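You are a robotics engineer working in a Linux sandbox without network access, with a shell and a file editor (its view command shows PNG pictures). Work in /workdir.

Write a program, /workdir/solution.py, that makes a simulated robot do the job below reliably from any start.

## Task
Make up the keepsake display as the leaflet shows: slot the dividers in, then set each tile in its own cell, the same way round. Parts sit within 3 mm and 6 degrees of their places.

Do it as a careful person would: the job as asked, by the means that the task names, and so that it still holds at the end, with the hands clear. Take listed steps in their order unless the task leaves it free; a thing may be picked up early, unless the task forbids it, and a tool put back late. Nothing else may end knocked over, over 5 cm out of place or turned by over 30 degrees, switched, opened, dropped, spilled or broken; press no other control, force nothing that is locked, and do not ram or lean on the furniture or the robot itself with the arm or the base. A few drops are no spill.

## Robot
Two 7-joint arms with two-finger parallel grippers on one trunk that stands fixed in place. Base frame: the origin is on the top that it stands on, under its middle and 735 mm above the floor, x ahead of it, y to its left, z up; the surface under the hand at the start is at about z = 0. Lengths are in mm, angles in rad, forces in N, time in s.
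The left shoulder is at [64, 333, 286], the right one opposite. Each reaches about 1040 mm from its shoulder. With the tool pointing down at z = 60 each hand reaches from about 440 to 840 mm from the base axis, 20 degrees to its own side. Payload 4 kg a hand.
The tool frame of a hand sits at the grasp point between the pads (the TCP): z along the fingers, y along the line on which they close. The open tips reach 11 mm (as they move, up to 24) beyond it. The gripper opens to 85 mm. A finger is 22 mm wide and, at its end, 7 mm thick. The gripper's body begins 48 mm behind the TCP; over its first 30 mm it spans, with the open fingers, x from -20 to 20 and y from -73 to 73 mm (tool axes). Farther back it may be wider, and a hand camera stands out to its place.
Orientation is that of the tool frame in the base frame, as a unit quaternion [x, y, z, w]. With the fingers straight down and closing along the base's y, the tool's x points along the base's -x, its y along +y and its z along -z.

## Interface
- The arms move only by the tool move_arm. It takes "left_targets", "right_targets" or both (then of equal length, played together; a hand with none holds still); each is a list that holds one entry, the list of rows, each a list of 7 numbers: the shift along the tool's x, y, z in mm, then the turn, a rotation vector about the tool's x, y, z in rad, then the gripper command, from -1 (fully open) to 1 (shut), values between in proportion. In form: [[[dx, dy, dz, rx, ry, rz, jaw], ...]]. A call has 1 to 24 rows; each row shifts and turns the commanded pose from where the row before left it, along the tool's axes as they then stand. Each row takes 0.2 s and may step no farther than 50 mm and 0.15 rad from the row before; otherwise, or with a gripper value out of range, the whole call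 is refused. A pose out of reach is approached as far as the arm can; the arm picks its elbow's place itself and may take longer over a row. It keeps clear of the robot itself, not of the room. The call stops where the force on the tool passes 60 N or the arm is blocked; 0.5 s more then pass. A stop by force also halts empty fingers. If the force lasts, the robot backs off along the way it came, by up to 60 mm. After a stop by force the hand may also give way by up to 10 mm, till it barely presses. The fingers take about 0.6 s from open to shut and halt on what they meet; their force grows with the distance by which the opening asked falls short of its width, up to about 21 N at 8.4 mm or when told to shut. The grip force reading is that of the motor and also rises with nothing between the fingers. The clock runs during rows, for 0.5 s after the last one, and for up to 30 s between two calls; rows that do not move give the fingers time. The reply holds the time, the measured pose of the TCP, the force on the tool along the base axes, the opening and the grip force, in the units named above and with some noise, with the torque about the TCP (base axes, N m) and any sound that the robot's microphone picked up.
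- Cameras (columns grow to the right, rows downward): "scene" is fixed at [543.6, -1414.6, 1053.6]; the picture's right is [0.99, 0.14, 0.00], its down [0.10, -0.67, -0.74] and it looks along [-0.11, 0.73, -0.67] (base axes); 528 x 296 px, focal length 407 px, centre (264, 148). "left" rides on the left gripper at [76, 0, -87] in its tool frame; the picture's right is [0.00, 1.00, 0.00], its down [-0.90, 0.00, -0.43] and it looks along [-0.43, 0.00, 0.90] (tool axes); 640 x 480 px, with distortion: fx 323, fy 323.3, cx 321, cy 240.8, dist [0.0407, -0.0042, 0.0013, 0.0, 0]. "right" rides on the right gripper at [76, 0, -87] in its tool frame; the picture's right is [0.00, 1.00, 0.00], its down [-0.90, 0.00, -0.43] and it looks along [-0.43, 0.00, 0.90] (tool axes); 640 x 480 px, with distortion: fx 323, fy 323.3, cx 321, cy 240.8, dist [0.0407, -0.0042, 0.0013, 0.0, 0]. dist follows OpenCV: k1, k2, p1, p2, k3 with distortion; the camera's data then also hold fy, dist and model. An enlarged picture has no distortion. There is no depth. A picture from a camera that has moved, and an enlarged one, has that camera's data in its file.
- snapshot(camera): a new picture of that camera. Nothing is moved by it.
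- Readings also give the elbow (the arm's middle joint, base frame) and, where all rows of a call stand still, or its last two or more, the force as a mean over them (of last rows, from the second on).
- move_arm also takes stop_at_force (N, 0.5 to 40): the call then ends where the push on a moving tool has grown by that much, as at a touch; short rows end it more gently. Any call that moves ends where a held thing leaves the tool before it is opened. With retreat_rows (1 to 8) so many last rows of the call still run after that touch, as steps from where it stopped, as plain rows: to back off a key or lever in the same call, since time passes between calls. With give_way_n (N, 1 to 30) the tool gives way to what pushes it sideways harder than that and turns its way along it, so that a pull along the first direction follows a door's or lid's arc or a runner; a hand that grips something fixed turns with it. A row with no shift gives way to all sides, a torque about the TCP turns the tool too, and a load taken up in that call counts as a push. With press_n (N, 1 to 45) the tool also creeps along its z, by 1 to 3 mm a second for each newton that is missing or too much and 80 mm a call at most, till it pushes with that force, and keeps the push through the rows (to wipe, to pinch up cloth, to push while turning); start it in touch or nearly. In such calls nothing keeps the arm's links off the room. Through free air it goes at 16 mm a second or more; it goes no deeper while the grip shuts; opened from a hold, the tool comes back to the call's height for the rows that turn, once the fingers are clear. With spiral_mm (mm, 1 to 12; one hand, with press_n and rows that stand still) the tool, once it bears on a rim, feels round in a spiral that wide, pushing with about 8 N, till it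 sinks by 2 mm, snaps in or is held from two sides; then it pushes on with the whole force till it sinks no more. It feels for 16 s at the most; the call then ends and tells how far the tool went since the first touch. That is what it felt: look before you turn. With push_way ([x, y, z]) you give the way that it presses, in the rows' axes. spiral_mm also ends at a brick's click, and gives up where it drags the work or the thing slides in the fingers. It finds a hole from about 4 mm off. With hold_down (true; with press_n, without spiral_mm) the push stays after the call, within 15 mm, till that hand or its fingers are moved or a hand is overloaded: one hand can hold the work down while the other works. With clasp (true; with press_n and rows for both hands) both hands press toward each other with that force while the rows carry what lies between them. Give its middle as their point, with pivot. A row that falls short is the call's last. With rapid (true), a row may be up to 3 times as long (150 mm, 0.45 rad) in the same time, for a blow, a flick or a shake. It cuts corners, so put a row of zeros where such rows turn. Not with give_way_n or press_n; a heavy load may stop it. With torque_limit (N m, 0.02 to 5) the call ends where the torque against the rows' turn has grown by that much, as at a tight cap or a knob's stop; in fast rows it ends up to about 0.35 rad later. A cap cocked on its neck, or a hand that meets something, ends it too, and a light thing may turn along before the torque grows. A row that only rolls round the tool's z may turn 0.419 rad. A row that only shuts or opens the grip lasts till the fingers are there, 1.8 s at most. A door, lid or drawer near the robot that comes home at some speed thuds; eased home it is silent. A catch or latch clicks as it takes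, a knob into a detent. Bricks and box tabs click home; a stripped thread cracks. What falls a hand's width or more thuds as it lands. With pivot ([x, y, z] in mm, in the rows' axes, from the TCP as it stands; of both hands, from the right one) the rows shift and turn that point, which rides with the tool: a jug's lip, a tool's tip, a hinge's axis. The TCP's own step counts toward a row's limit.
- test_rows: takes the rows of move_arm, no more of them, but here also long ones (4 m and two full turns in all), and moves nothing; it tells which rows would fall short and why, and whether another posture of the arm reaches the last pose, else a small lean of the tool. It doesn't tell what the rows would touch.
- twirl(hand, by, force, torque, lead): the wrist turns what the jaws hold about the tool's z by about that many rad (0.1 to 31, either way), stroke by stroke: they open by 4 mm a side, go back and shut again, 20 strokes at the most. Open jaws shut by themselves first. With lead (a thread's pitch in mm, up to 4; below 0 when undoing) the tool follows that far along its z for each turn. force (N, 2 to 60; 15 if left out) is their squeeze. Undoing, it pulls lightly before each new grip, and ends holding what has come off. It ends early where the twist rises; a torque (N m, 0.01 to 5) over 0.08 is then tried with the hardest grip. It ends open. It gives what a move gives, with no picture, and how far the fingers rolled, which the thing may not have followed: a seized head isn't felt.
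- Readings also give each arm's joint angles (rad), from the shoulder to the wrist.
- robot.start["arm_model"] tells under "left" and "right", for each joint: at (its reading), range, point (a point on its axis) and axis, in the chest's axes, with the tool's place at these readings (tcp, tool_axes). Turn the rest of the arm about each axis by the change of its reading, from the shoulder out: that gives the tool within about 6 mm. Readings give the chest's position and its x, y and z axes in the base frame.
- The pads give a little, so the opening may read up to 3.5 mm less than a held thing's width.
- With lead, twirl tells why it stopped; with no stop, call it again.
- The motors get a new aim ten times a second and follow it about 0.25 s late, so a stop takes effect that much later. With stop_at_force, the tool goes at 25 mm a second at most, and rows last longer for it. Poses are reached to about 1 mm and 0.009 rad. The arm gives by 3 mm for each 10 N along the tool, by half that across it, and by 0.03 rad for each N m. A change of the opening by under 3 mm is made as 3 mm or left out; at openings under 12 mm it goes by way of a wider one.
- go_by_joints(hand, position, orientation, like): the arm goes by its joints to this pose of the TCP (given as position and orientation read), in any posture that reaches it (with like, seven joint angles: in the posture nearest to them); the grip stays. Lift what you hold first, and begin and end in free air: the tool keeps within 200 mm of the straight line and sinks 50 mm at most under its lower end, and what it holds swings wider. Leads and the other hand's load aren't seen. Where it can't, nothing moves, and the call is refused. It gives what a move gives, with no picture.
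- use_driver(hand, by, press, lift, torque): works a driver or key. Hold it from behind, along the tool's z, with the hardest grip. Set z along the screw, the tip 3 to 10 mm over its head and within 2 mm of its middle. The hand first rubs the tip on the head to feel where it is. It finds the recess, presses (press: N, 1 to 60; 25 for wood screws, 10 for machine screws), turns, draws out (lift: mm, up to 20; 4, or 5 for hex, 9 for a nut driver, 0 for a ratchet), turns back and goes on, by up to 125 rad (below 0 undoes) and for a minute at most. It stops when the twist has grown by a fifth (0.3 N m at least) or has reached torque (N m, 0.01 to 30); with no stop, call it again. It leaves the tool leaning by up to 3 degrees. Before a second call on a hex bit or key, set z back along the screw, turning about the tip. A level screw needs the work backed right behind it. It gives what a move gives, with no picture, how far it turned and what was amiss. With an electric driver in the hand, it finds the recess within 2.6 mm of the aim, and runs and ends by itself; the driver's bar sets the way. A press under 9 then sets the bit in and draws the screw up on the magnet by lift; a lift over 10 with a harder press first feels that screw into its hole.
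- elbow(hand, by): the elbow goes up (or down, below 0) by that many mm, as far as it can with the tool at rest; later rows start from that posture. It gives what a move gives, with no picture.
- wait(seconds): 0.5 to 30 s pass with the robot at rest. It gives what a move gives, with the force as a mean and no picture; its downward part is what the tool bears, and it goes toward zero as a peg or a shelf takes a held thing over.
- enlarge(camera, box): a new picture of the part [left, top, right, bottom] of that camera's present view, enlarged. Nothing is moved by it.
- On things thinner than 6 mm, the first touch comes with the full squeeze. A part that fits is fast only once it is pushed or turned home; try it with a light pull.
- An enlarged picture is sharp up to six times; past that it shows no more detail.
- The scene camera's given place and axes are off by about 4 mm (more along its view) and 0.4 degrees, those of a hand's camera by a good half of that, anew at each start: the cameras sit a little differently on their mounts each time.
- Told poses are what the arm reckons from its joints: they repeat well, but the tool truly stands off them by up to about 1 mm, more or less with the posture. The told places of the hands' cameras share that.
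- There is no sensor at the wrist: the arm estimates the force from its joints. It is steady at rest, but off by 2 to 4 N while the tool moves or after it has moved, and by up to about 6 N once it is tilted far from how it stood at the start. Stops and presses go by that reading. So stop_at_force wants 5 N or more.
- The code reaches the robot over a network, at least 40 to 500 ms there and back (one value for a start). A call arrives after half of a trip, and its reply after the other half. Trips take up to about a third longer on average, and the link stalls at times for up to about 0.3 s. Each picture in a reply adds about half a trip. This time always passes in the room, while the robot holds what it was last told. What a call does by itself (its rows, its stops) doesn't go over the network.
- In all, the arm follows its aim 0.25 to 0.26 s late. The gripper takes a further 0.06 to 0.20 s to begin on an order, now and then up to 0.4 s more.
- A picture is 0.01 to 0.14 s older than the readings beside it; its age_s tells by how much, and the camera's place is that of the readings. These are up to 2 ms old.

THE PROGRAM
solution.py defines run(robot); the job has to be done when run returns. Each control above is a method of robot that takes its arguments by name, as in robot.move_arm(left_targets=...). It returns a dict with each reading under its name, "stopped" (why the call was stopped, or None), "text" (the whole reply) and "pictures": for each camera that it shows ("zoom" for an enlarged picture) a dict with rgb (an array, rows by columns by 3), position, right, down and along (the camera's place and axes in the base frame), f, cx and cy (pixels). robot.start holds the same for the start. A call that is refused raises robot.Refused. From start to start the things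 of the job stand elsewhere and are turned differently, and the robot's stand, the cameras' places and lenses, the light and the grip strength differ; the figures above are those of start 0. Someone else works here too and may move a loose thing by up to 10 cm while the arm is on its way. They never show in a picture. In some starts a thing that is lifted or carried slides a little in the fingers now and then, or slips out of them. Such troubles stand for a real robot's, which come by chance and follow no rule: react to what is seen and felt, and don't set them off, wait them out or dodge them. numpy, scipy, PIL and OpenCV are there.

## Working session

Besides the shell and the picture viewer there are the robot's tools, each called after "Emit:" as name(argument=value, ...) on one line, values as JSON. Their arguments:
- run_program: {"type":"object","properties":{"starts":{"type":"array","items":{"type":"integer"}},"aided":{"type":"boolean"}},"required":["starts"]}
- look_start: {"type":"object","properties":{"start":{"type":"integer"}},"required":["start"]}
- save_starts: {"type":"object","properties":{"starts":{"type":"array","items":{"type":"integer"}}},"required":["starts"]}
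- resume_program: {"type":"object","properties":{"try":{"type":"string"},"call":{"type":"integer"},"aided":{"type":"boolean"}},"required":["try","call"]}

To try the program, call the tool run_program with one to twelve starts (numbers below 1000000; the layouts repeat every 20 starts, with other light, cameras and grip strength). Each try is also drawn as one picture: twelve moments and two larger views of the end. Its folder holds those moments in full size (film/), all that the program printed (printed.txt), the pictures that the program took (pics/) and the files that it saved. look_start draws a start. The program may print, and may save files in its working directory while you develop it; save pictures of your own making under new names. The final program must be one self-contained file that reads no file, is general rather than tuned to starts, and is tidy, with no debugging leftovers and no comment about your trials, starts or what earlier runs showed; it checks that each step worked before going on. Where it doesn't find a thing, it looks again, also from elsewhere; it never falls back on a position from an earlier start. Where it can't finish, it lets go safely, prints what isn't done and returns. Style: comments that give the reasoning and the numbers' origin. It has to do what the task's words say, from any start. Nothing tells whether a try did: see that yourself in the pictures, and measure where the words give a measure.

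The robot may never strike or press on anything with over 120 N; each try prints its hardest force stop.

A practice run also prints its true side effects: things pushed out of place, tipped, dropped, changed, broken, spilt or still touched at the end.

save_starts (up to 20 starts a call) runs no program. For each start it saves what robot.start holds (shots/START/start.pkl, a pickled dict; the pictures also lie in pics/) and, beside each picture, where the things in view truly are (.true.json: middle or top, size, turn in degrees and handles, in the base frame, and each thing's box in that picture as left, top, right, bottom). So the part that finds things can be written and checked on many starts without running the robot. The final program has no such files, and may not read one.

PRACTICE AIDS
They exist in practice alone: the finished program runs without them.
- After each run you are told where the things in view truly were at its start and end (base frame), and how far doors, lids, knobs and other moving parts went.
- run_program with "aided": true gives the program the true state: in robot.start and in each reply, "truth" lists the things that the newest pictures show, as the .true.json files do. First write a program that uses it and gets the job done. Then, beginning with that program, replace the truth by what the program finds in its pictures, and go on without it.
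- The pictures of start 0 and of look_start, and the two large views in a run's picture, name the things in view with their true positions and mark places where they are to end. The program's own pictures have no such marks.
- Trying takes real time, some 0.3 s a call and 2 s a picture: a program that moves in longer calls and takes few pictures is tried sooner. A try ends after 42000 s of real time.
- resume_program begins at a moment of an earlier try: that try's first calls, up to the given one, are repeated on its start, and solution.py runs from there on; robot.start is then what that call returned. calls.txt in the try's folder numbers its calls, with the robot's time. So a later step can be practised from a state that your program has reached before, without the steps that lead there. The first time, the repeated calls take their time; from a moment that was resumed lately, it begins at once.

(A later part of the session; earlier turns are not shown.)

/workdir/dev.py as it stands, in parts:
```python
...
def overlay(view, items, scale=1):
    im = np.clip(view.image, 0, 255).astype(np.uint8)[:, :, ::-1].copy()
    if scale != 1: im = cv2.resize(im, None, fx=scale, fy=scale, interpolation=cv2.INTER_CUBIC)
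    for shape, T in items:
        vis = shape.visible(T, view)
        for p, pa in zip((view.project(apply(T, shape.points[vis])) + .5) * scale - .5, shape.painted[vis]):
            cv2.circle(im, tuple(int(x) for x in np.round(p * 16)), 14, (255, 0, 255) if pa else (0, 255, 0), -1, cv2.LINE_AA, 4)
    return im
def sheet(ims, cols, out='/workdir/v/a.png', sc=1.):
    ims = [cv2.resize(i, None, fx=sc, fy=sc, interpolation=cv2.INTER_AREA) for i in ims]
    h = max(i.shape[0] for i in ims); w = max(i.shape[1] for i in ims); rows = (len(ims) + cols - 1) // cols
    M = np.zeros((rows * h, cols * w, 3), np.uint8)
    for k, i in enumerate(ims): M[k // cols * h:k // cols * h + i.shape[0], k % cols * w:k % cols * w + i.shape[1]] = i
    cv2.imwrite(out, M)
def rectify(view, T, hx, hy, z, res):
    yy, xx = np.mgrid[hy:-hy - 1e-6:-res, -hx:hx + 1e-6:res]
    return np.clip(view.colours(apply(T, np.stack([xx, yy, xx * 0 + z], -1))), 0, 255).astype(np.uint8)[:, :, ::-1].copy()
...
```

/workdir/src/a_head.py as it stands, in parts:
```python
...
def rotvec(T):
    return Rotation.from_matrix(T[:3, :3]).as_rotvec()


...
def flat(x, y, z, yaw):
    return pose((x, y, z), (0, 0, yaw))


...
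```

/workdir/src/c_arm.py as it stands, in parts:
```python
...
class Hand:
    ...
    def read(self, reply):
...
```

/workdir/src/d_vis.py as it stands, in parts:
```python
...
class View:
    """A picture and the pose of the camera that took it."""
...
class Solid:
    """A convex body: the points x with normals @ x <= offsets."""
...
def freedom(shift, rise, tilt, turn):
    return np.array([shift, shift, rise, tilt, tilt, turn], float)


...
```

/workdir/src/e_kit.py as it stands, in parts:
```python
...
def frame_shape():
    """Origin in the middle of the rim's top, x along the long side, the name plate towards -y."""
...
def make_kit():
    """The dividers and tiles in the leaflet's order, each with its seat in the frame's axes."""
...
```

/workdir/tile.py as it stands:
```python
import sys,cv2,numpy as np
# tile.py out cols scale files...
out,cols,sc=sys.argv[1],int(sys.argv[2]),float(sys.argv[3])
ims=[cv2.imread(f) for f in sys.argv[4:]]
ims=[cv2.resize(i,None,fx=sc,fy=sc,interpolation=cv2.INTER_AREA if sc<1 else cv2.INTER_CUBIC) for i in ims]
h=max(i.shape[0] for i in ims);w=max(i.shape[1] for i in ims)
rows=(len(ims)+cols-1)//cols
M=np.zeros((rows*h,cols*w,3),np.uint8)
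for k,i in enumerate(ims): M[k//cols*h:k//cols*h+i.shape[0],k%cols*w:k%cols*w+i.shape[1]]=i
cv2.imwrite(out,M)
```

Emit:
resume_program(try="007_start10", call=327)

```text
start 10: the program ran to its end; ended at 488 s after 19 calls; force stops 0; side effects: pt heart broken; pt rose is still touched; picture: runs/008_start10/film.png
truly, at the start (base frame, mm): long divider middle [110.0, -187.0, 21.0], turned -45.0 degrees; long divider middle [159.0, -138.0, 21.0], turned -45.0 degrees; short divider middle [209.0, -88.0, 21.0], turned -45.0 degrees; short divider middle [258.0, -39.0, 21.0], turned -45.0 degrees; cotton reel tile middle [409.0, -495.0, 28.0], turned -25.0 degrees; wooden house tile middle [789.0, -454.0, 23.0], turned -17.0 degrees; thimble tile middle [648.0, -564.0, 27.0], turned -45.0 degrees; wooden star tile middle [555.0, -353.0, 26.0], turned 128.0 degrees; holiday photo tile middle [574.0, -580.0, 26.0], turned -43.0 degrees; wooden heart tile middle [535.0, -707.0, 22.0], turned -31.0 degrees; paper rose tile middle [723.0, -537.0, 26.0], turned -38.0 degrees; toy block tile middle [580.0, -495.0, 26.0], turned -45.0 degrees; party cork tile middle [509.0, -424.0, 29.0], turned -45.0 degrees; keepsake display leaflet middle [591.0, -118.0, 133.0], turned -44.0 degrees; keepsake frame middle [385.0, -301.0, 24.0], turned -45.0 degrees; project board middle [385.0, -301.0, 10.0], turned -45.0 degrees
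truly, at the end (base frame, mm): long divider middle [363.0, -321.0, 26.0], turned -45.0 degrees; long divider middle [406.0, -278.0, 26.0], turned -45.0 degrees; short divider middle [412.0, -327.0, 26.0], turned -135.0 degrees; short divider middle [357.0, -272.0, 26.0], turned -135.0 degrees; cotton reel tile middle [376.0, -214.0, 33.0], turned 135.0 degrees; wooden house tile middle [424.0, -261.0, 31.0], turned -46.0 degrees; thimble tile middle [469.0, -310.0, 41.0], turned -44.0 degrees; wooden star tile middle [337.0, -252.0, 31.0], turned -45.0 degrees; holiday photo tile middle [385.0, -300.0, 31.0], turned -45.0 degrees; wooden heart tile middle [430.0, -349.0, 31.0], turned -45.0 degrees; paper rose tile middle [721.0, -536.0, 26.0], turned -38.0 degrees; toy block tile middle [580.0, -495.0, 26.0], turned -45.0 degrees; party cork tile middle [509.0, -424.0, 29.0], turned -45.0 degrees; keepsake frame middle [384.0, -300.0, 24.0], turned -45.0 degrees; project board middle [385.0, -300.0, 10.0], turned -45.0 degrees; keepsake display leaflet middle [591.0, -118.0, 133.0], turned -44.0 degrees
42.5
33 33.5 0.2 [-0.6, 0.8, 0.9] [720.1, -538.1, 47.0] []
30 30.2 0.0 [-0.6, 0.8, 0.9] [720.1, -538.1, 46.9] []
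27 27.4 0.0 [-0.6, 0.9, 0.8] [720.1, -538.1, 46.9] []
24 24.5 0.1 [-0.6, 0.8, 0.9] [720.1, -538.1, 46.9] []
35 35.6 0.1 [-0.6, 0.9, 0.8] [720.1, -538.1, 46.9] []
23 24.1 1.0 [-0.6, 0.9, 0.8] [720.1, -538.1, 46.8] []
35 34.9 0.2 [-0.6, 0.8, 0.8] [720.1, -538.1, 46.8] []
22 23.8 4.4 [-0.6, 0.8, 0.9] [720.1, -538.1, 46.8] []
35 35.3 0.1 [-0.6, 0.8, 0.9] [720.1, -538.1, 46.8] []
21 23.8 5.3 [-0.6, 0.8, 0.8] [720.1, -538.1, 46.8] []
35 35.3 0.1 [-0.7, 0.8, 0.9] [720.1, -538.1, 46.7] []
20 23.8 7.4 [-0.8, 0.8, 0.9] [720.1, -538.1, 46.7] []
35 34.9 0.0 [-0.6, 0.8, 0.8] [720.1, -538.1, 46.6] []
19 23.8 10.3 [-0.7, 0.9, 1.0] [720.1, -538.1, 46.7] []
35 34.9 0.1 [-0.6, 0.9, 0.9] [720.1, -538.1, 46.7] []
17 23.8 15.9 [-0.7, 0.9, 1.0] [720.1, -538.1, 46.7] []
14 22.3 23.9 [-0.6, 0.8, 1.0] [720.1, -538.1, 46.8] []
10 22.3 23.7 [-0.7, 0.8, 1.0] [720.1, -538.1, 46.8] []
0 22.3 23.4 [-0.6, 0.9, 1.2] [720.1, -538.1, 46.8] []
```

```bash
cd /workdir
cat >> dev.py <<'E'
def load_log(run):
    L = pickle.load(open(f'/workdir/runs/{run}/log.pkl', 'rb'))
    return {e['pic']: e for e in L if 'pic' in e}, [e for e in L if 'T0' in e]
def log_view(e, pose_=None, bl=()):
    v = View.__new__(View); v.image = cv2.imdecode(e['rgb'], 1).astype(np.float32); v.light = 255 * (v.image / 255) ** np.float32(GAMMA)
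    v.told, v.pose, v.focal, v.centre, v.lens = e['told'], e['pose'] if pose_ is None else pose_, e['focal'], e['centre'], e['lens']
    v.blockers = [Solid(*b) for b in bl]
    return v
E
cat > m7.py <<'E'
exec(open('dev.py').read())
P, F = load_log('007_start10')
D, TL = make_kit(); parts = {p.name: p for p in D + TL}
ims = []
for f in F:
    if f['n'][0] in (55, 56, 57, 58):
        v = log_view(P[f['n'][0]], f['poses'][0], f['bl'][0])
        sh = parts[f['part']].shape
        if f['n'][0] > 56: ims.append(overlay(v, [(sh, f['T0'])]))
        ims.append(overlay(v, [(sh, f['T'])]))
sheet(ims, 2)
E
python3 m7.py
```

```text
(no output)
```

View /workdir/v/a.png

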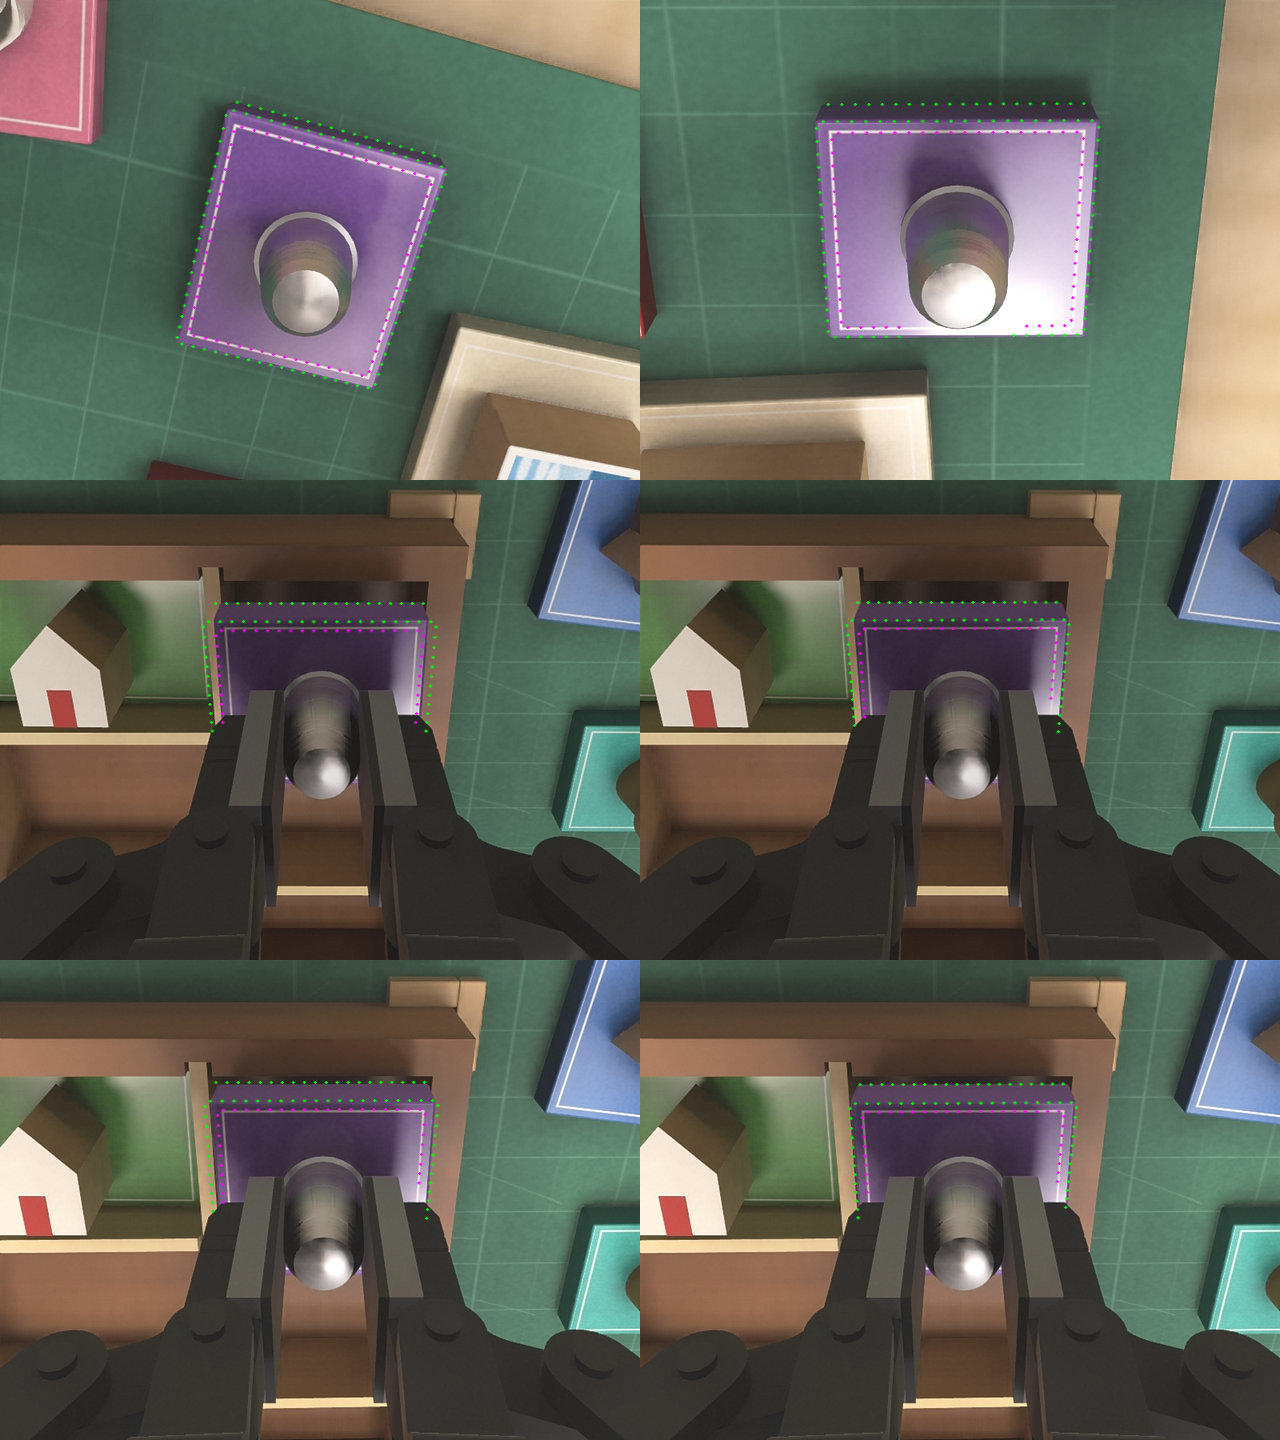

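```bash
cd /workdir && cat > m7.py <<'E'
exec(open('dev.py').read())
P, F = load_log('007_start10')
D, TL = make_kit(); parts = {p.name: p for p in D + TL}
ims = []
FR = flat(385,-301,38,-np.pi/4)
for f in F:
    if f['n'][0] in (59, 60):
        v = log_view(P[f['n'][0]], f['poses'][0], f['bl'][0])
        sh = parts[f['part']].shape
        fr, s = fit(frame_shape(), FR, [v], freedom(2,.3,.001,.01), 4)
        print((inv(fr)@f['T'])[:3,3], np.degrees(rotvec(inv(fr)@f['T'])), (inv(FR)@fr)[:3,3], s)
        ims.append(overlay(v, [(sh, f['T']), (frame_shape(), fr)], 2))
sheet(ims, 1)
E
python3 m7.py
```

```text
[66.65  54.733  4.859] [-0.24   0.531 -0.207] [-0.203  0.218 -0.09 ] 0.6095589673078198
[65.694 55.951 -9.391] [-1.169  0.185 -0.808] [-0.263  0.299 -0.045] 0.7402528684261029
```

View /workdir/v/a.png

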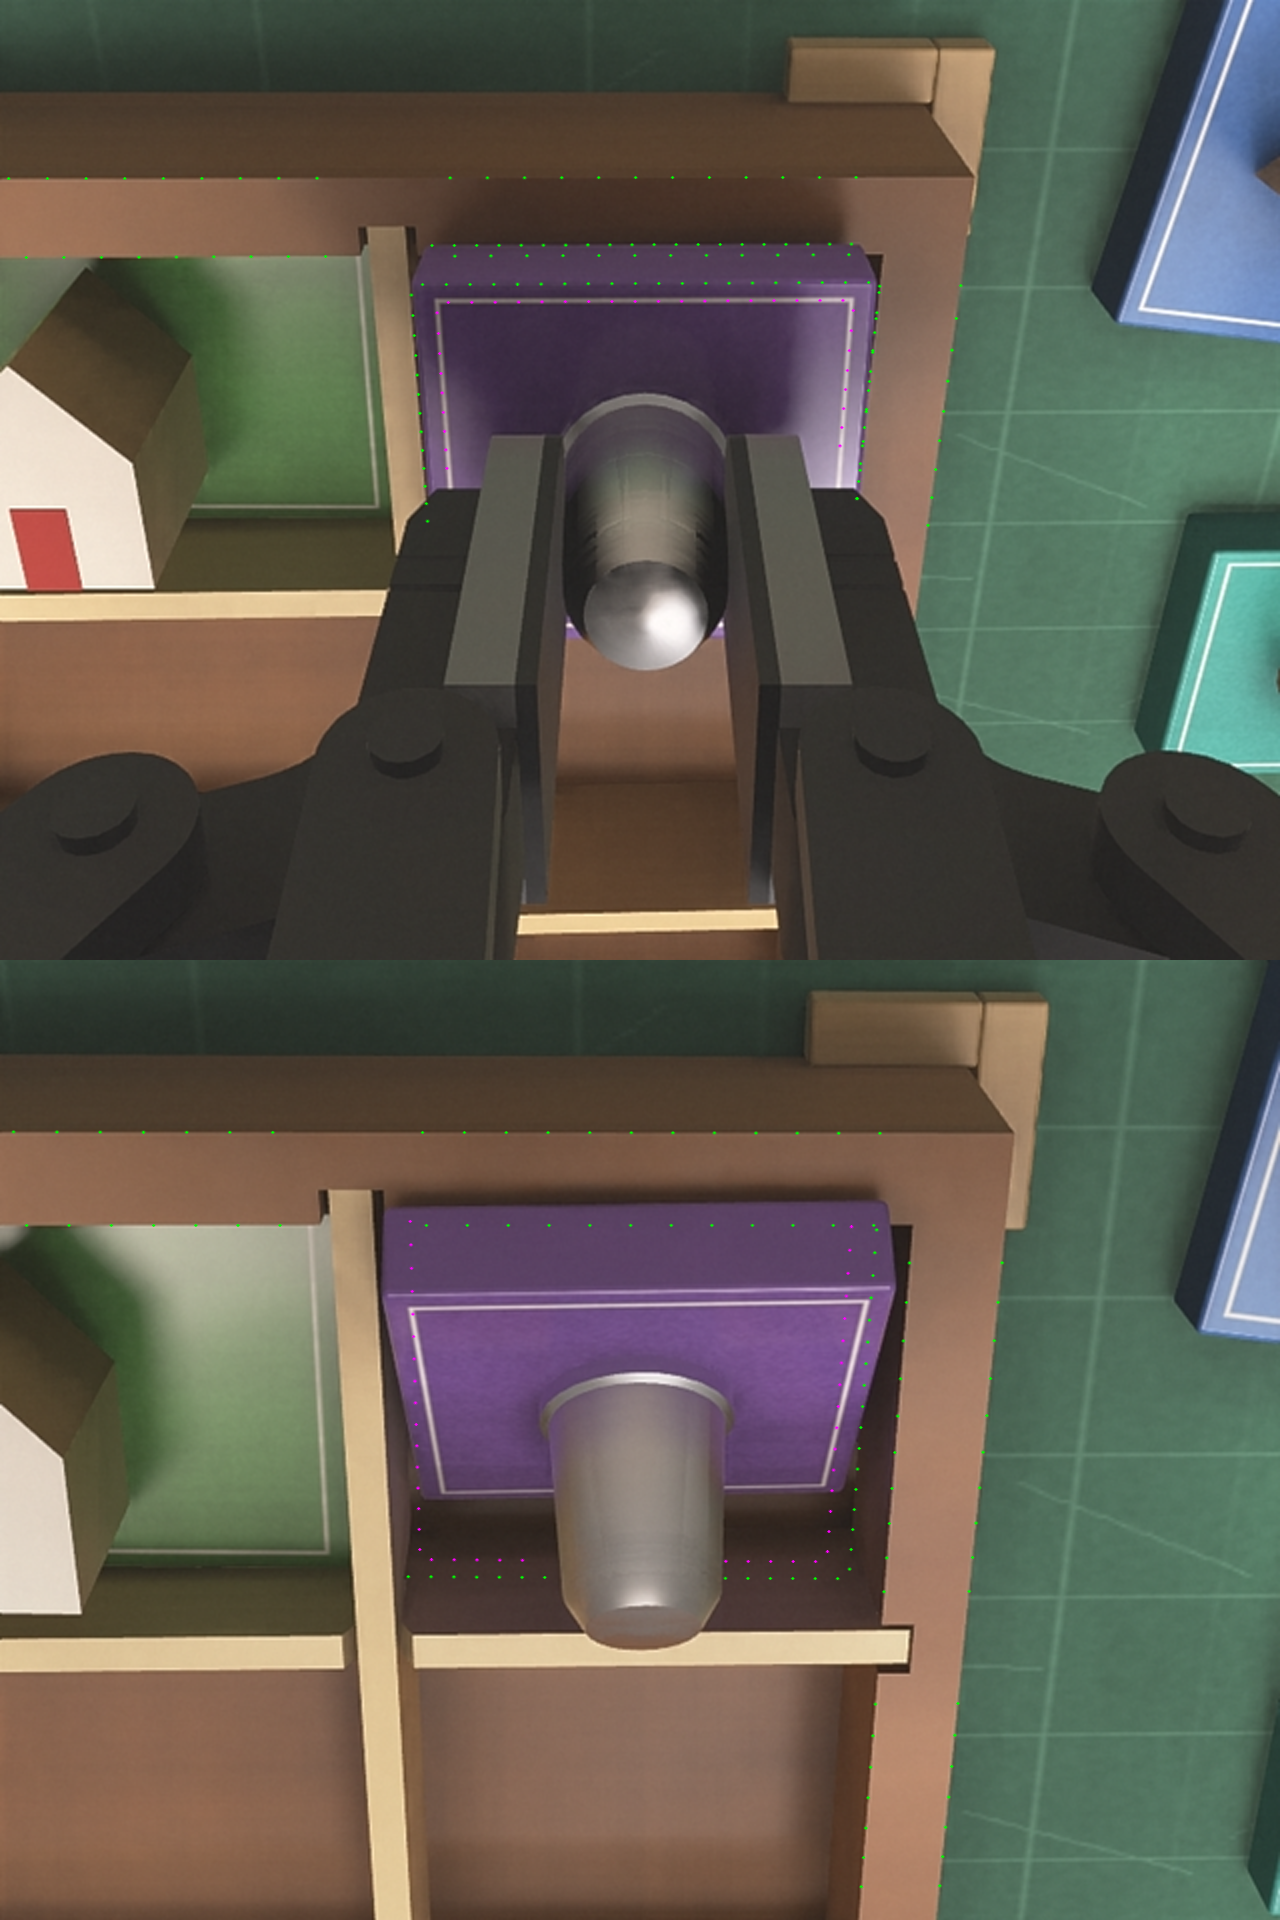

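```bash
cd /workdir && cat > m7.py <<'E'
exec(open('dev.py').read())
P, F = load_log('007_start10')
D, TL = make_kit(); parts = {p.name: p for p in D + TL}
FR = flat(385,-301,38,-np.pi/4)
ims=[]
for f in F:
    if f['n'][0] in (47,53,59,65,71,77):
        e=P[f['n'][0]]
        v = log_view(e, f['poses'][0], f['bl'][0])
        print(f['part'], v.focal, v.centre, 'cam in tool', (inv(e['tool'])@v.pose)[:3,3], 'held', (inv(e['tool'])@f['T'])[:3,3], 'tool in frame',(inv(FR)@e['tool'])[:3,3], 'tile in frame', (inv(FR)@f['T'])[:3,3], np.degrees(rotvec(inv(FR)@f['T'])))
        ims.append(overlay(v, []))
sheet(ims, 2)
E
python3 m7.py; head -20 runs/007_start10/printed.txt | cut -c1-200; grep -n "^left\|^right" runs/007_start10/printed.txt
```

```text
cotton reel [595.6 595.6] [317.2 166.8] cam in tool [ 75.359  -0.951 -84.892] held [-0.177 -0.001 37.961] tool in frame [-65.478  55.296  43.7  ] tile in frame [-66.507  55.277   5.752] [ -0.923   0.366 179.947]
house [537.4 537.4] [317.5 167. ] cam in tool [ 74.979  -1.127 -85.201] held [-4.42   0.334 30.824] tool in frame [-4.101 56.993 35.8  ] tile in frame [-0.256 55.57   4.93 ] [-1.44   0.139  0.511]
thimble [657. 657.] [317.9 151.9] cam in tool [ 75.254  -1.18  -85.134] held [-4.855 -0.174 42.527] tool in frame [65.054 61.377 47.1  ] tile in frame [66.17  55.289  4.746] [-0.248  0.545  0.084]
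star [597.9 597.9] [320.8 160.1] cam in tool [ 75.434  -0.694 -85.006] held [-1.212 -0.923 34.453] tool in frame [-66.185   1.98   39.8  ] tile in frame [-67.219   0.719   5.352] [-0.225 -1.599  0.389]
photo [498.4 498.4] [316.9 180.8] cam in tool [ 75.039  -1.008 -85.37 ] held [ 1.075  0.006 31.059] tool in frame [-1.414  1.131 36.   ] tile in frame [-0.317  1.303  4.942] [0.333 0.049 0.567]
heart [593.6 593.6] [326.9 158.9] cam in tool [ 74.751  -0.765 -85.564] held [-1.452 -2.351 33.478] tool in frame [65.549 -2.192 39.2  ] tile in frame [65.308  0.485  5.716] [-0.393  2.172  0.402]
    mv l 1 e [0.  0.3 0.3] 2.0 z 360.3 F [ 0.1  0.1 -1.4] op 85.3   
    mv r 1 e [-0.   0.5  0.1] 0.0 z 360.1 F [ 0.7  1.1 -0.1] op 85.3   
   fit #3 [0.25 0.61 0.19] [-0.03  0.02  0.01] 0.89
    mv l 2 e [0.15 0.07 0.7 ] 4.8 z 200.7 F [-0.7  0.9 -0.4] op 85.3   
   fit #6 [-2.01  0.97  0.08] [-0.    0.01  0.16] 0.61
    mv r 2 e [-0.4  0.5 -0.8] 7.5 z 199.2 F [-0.4  0.6 -0.4] op 85.3   
left [ 384.17 -300.99   38.19] [ -0.1    0.15 -45.06] [ 0.65 -0.54  0.7 ] [-0.21  0.15  0.12]
right [ 384.82 -300.43   38.1 ] [  0.02   0.08 -44.83] [-0.16 -1.13  1.53] [-0.09 -0.03 -0.01]
== long divider left real 40
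   fit #7 [-0.68 -0.71  0.87] [0.02 0.09 0.02] 0.82
    mv l 2 e [-0.34 -0.13 -0.17] 7.7 z 87.9 F [ 0.3  1.3 -0.9] op 85.3   
   fit #8 [-0.06  0.22 -0.1 ] [ 0.01  0.02 -0.01] 0.83
    mv l 2 e [0.46 0.27 0.53] 3.1 z 88.6 F [-0.1  0.9 -0.9] op 19.4   
    mv l 1 e [0.48 0.27 0.24] 3.1 z 65.6 F [ 0.1  1.5 -1.8] op 19.4   
    mv l 6 e [ 0.33 -0.19  0.25] 3.1 z 43.7 F [ 0.3  0.7 -0.3] op 19.4 {'stop_at_force': 8}  
    mv l 2 e [ 0.33 -0.19  0.15] 3.1 z 43.6 F [ 0.3  0.7 -0.2] op 4.0   
   fit #10 [-0.68 -0.21 -0.61] [ 0.02 -0.21 -0.22] 0.88
    mv l 2 e [-0.22 -0.22 -0.29] 5.0 z 75.4 F [-0.7  0.2  1.6] op 4.0   
    mv l 2 e [-0.36 -0.45 -0.59] 3.9 z 75.1 F [-0.9  0.5  1.8] op 4.0   
    mv l 2 e [-0.39 -0.04 -0.49] 3.9 z 75.2 F [-1.5  0.6  1.1] op 4.0   
7:left [ 384.17 -300.99   38.19] [ -0.1    0.15 -45.06] [ 0.65 -0.54  0.7 ] [-0.21  0.15  0.12]
8:right [ 384.82 -300.43   38.1 ] [  0.02   0.08 -44.83] [-0.16 -1.13  1.53] [-0.09 -0.03 -0.01]
```

View /workdir/v/a.png

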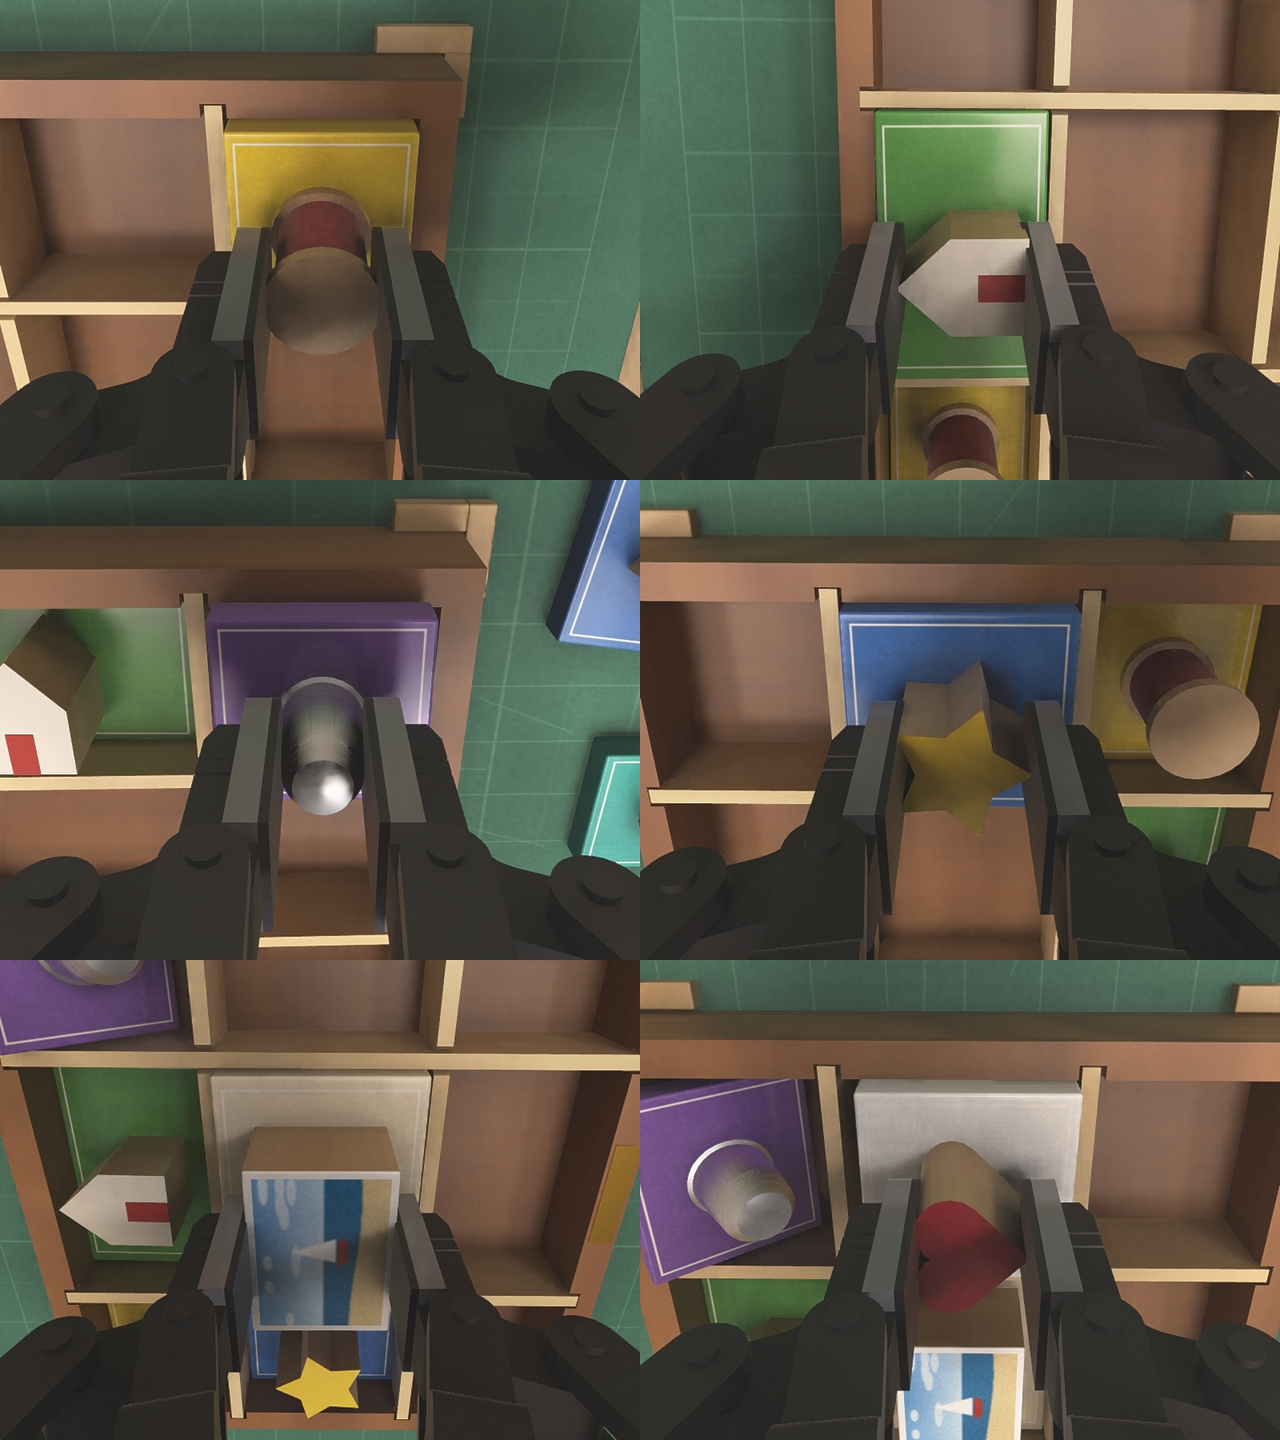

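```bash
cd /workdir && cat > m7.py <<'E'
exec(open('dev.py').read())
P, F = load_log('007_start10')
D, TL = make_kit(); parts = {p.name: p for p in D + TL}
ims=[]
for f in F:
    if f['n'][0] in (55,56,57,58,59):
        e=P[f['n'][0]]
        v = log_view(e, f['poses'][0], f['bl'][0])
        T = f['T']
        print(f['n'], v.focal, v.centre, 'held', (inv(e['tool'])@T)[:3,3], 'held0', (inv(e['tool'])@f['T0'])[:3,3], e['tool'][:3,3])
        im = rectify(v, T, 32, 30, 0, 0.1)
        for x in (-25,25,-22.5,22.5): cv2.line(im,(int(320+x*10),0),(int(320+x*10),60),(0,255,0),1); cv2.line(im,(int(320+x*10),130),(int(320+x*10),150),(0,255,0),1)
        for y in (-22,22,-19.8,19.8): cv2.line(im,(0,int(300-y*10)),(60,int(300-y*10)),(0,255,0),1)
        ims.append(im)
sheet(ims, 3)
E
python3 m7.py; ls runs/007_start10/pics | sed -n 1,12p
```

```text
[55] [880.9 880.9] [305.1 378.7] held [19.724 -0.068 88.153] held0 [20.163  0.354 88.219] [ 630.9 -554.   107.3]
[56] [972. 972.] [309.5 245.5] held [-1.477  1.446 78.75 ] held0 [-0.912  1.266 77.626] [ 646.9 -562.5   96.7]
[57] [607.4 607.4] [317.2 149.7] held [-3.136 -0.389 38.69 ] held0 [-0.903 -0.    32.752] [ 471.8 -306.8   94.2]
[58] [636.5 636.5] [318.9 152.9] held [-5.264 -0.006 42.594] held0 [-3.136 -0.389 38.69 ] [ 473.5 -305.7   89.1]
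[59] [657. 657.] [317.9 151.9] held [-4.855 -0.174 42.527] held0 [-5.264 -0.006 42.594] [ 474.4 -303.6   85.1]
000_left.json
000_left.png
000_right.json
000_right.png
000_scene.json
000_scene.png
010_zoom.json
010_zoom.png
013_zoom.json
013_zoom.png
015_zoom.json
015_zoom.png
```

View /workdir/v/a.png

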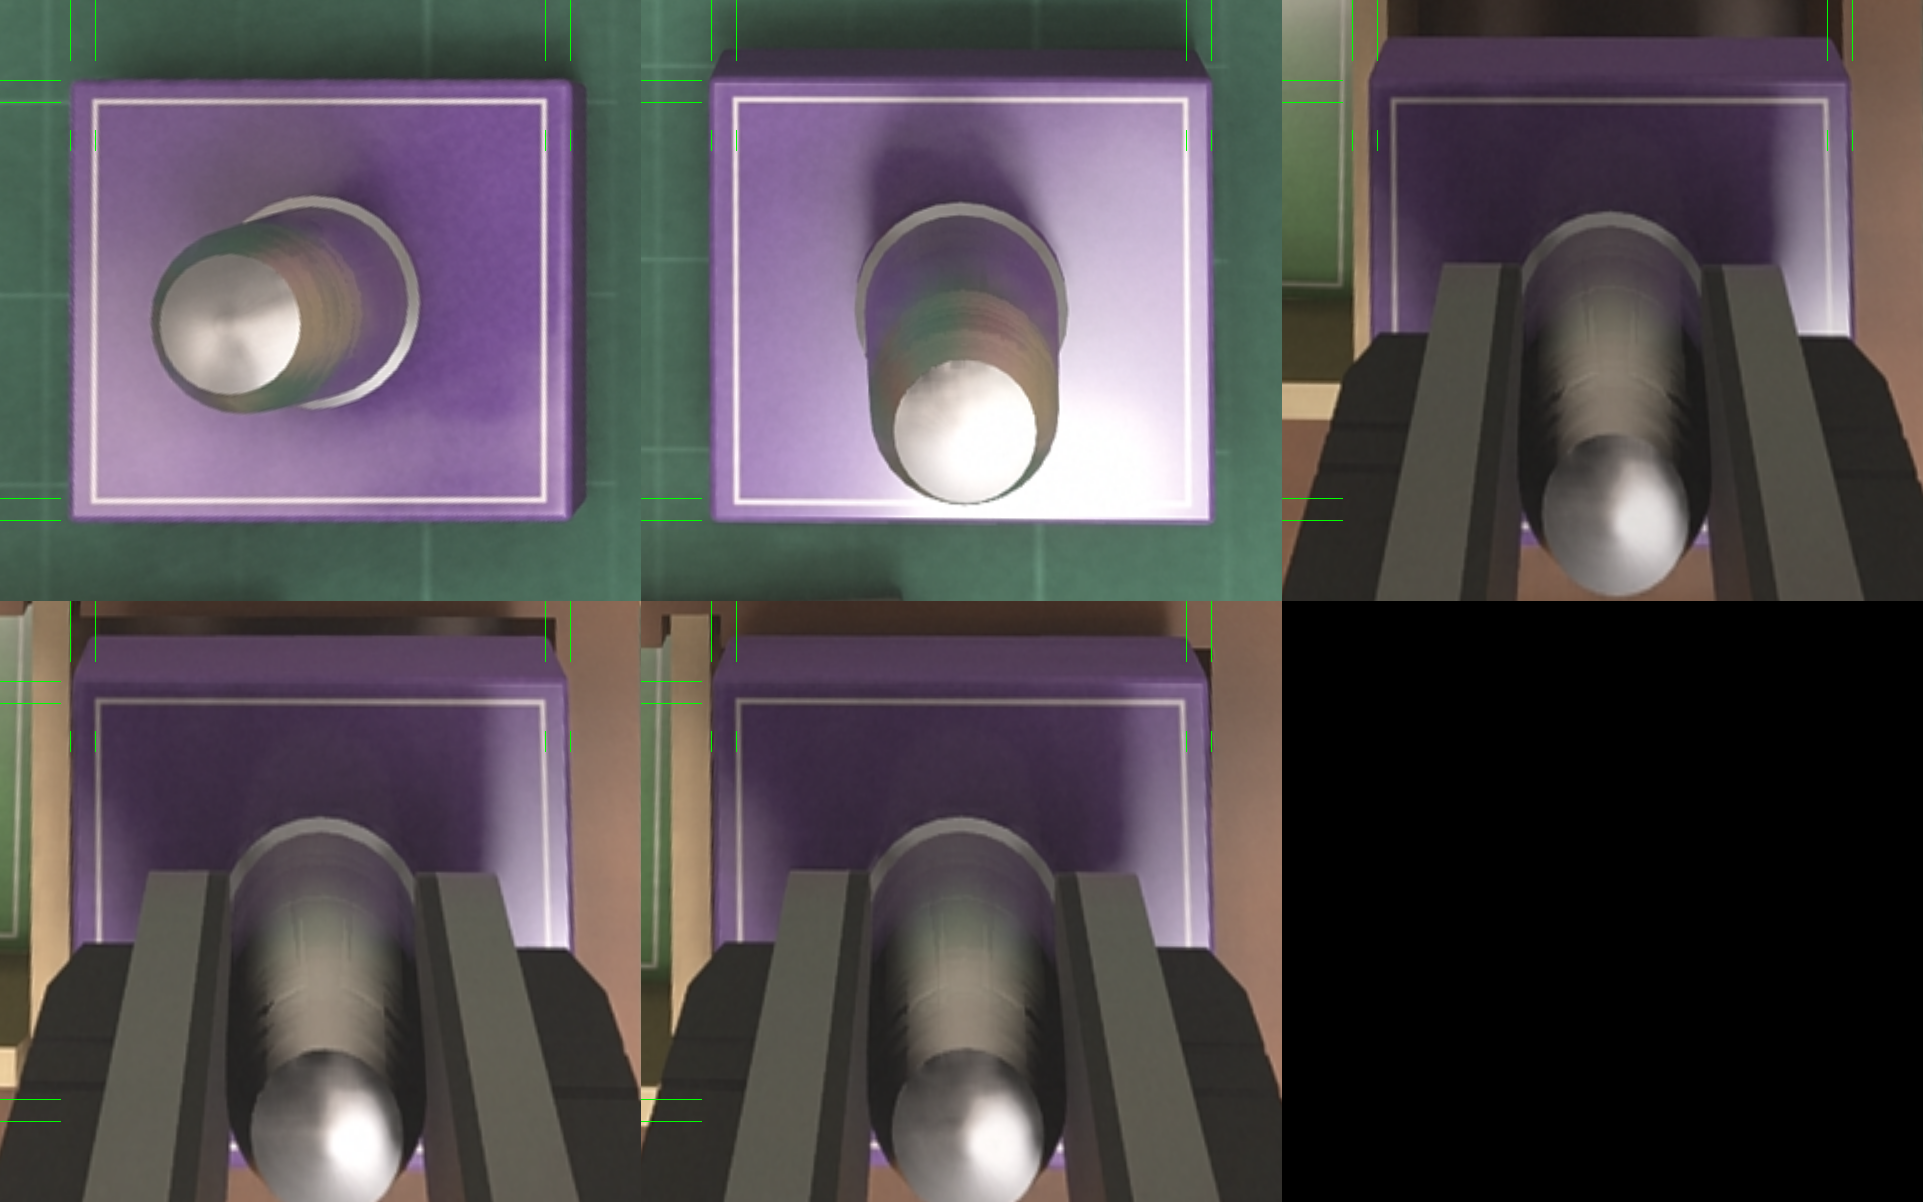

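```bash
cd /workdir
python3 - <<'E'
import json,glob,collections,numpy as np
Y=collections.defaultdict(list)
for s in range(20):
    seen={}
    for f in glob.glob(f'shots/{s}/pics/*.true.json'):
        d=json.load(open(f))
        for t in d: seen[t['name']]=t
    for k,t in seen.items():
        if 'tile' in k: Y[k].append(int((t['yaw']+45+180)%360-180))
for k,v in Y.items(): print(k.ljust(20),v)
E
ls runs/003_start10/pics runs/004_start10/pics runs/005_start10/pics | tr '\n' ' '
```

```text
runs/003_start10/pics: 000_left.json 000_left.png 000_right.json 000_right.png 000_scene.json 000_scene.png 003_right.json 003_right.png 004_zoom.json 004_zoom.png  runs/004_start10/pics: 000_left.json 000_left.png 000_right.json 000_right.png 000_scene.json 000_scene.png 004_zoom.json 004_zoom.png 007_zoom.json 007_zoom.png 012_zoom.json 012_zoom.png 014_zoom.json 014_zoom.png 019_zoom.json 019_zoom.png 021_zoom.json 021_zoom.png 026_zoom.json 026_zoom.png 028_zoom.json 028_zoom.png 033_zoom.json 033_zoom.png 035_zoom.json 035_zoom.png 040_zoom.json 040_zoom.png 042_zoom.json 042_zoom.png 047_zoom.json 047_zoom.png 049_zoom.json 049_zoom.png 054_zoom.json 054_zoom.png 056_zoom.json 056_zoom.png 060_zoom.json 060_zoom.png 063_zoom.json 063_zoom.png 067_right.json 067_right.png 069_right.json 069_right.png 070_zoom.json 070_zoom.png 071_zoom.json 071_zoom.png 076_left.json 076_left.png 079_left.json 079_left.png 080_zoom.json 080_zoom.png 081_zoom.json 081_zoom.png 082_zoom.json 082_zoom.png  runs/005_start10/pics: 000_left.json 000_left.png 000_right.json 000_right.png 000_scene.json 000_scene.png 039_right.json 039_right.png 042_right.json 042_right.png 044_right.json 044_right.png 048_right.json 048_right.png 051_right.json 051_right.png 052_zoom.json 052_zoom.png 053_zoom.json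 053_zoom.png 054_zoom.json 054_zoom.png Traceback (most recent call last):
  File "<stdin>", line 7, in <module>
TypeError: string indices must be integers, not 'str'
```

```bash
cd /workdir && python3 - <<'E'
import json,glob,collections,numpy as np
Y=collections.defaultdict(list)
for s in range(20):
    seen={}
    for f in glob.glob(f'shots/{s}/pics/*.true.json'):
        d=json.load(open(f))
        for t in d['things']: seen[t['name']]=t
    for k,t in seen.items():
        if 'tile' in k: Y[k].append(int((t['yaw']+45+180)%360-180))
for k,v in Y.items(): print(k.ljust(20),v)
E
python3 tile.py v/a.png 2 1 runs/004_start10/pics/0{70,71,80,81}_zoom.png
```

```text
cotton reel tile     [151, 56, -146, 176, -150, -90, -153, 91, 115, 94, 20, -21, -132, -152, -86, 106, 22, 18, -119, 139]
wooden house tile    [74, 111, 0, 0, -105, 99, -135, 167, 20, 0, 28, -5, -164, 66, 102, -33, 102, -84, 85, -82]
thimble tile         [5, 109, -98, -43, 0, -164, 50, 26, 5, -15, 0, 171, -93, -157, 16, -178, -172, 67, -43, 59]
wooden star tile     [0, -1, 0, -95, 88, 0, 32, -154, 0, -10, 173, 0, 0, -179, 108, 27, 115, -92, 0, 127]
holiday photo tile   [29, -165, 61, -19, -15, -77, 40, -104, -154, 116, 2, 74, 9, 0, 38, 134, -97, 108, 114, -136]
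wooden heart tile    [-90, -103, -5, -166, 38, 37, -94, -83, -121, 112, 14, -48, -130, 14, -67, 37, 163, 77, -49, 150]
paper rose tile      [100, 36, 128, -65, -122, 167, 162, -74, -58, 160, 7, 175, 142, 137, -104, 23, 104, 164, 31, -89]
toy block tile       [-3, 0, -151, 162, -29, -81, -23, 178, -99, 0, 0, -64, 110, 138, -123, 128, 112, 6, -90, -62]
party cork tile      [39, 20, 6, -171, -167, 0, -34, -175, 0, 10, 0, 0, 17, 100, -40, 150, -89, 124, -110, -82]
```

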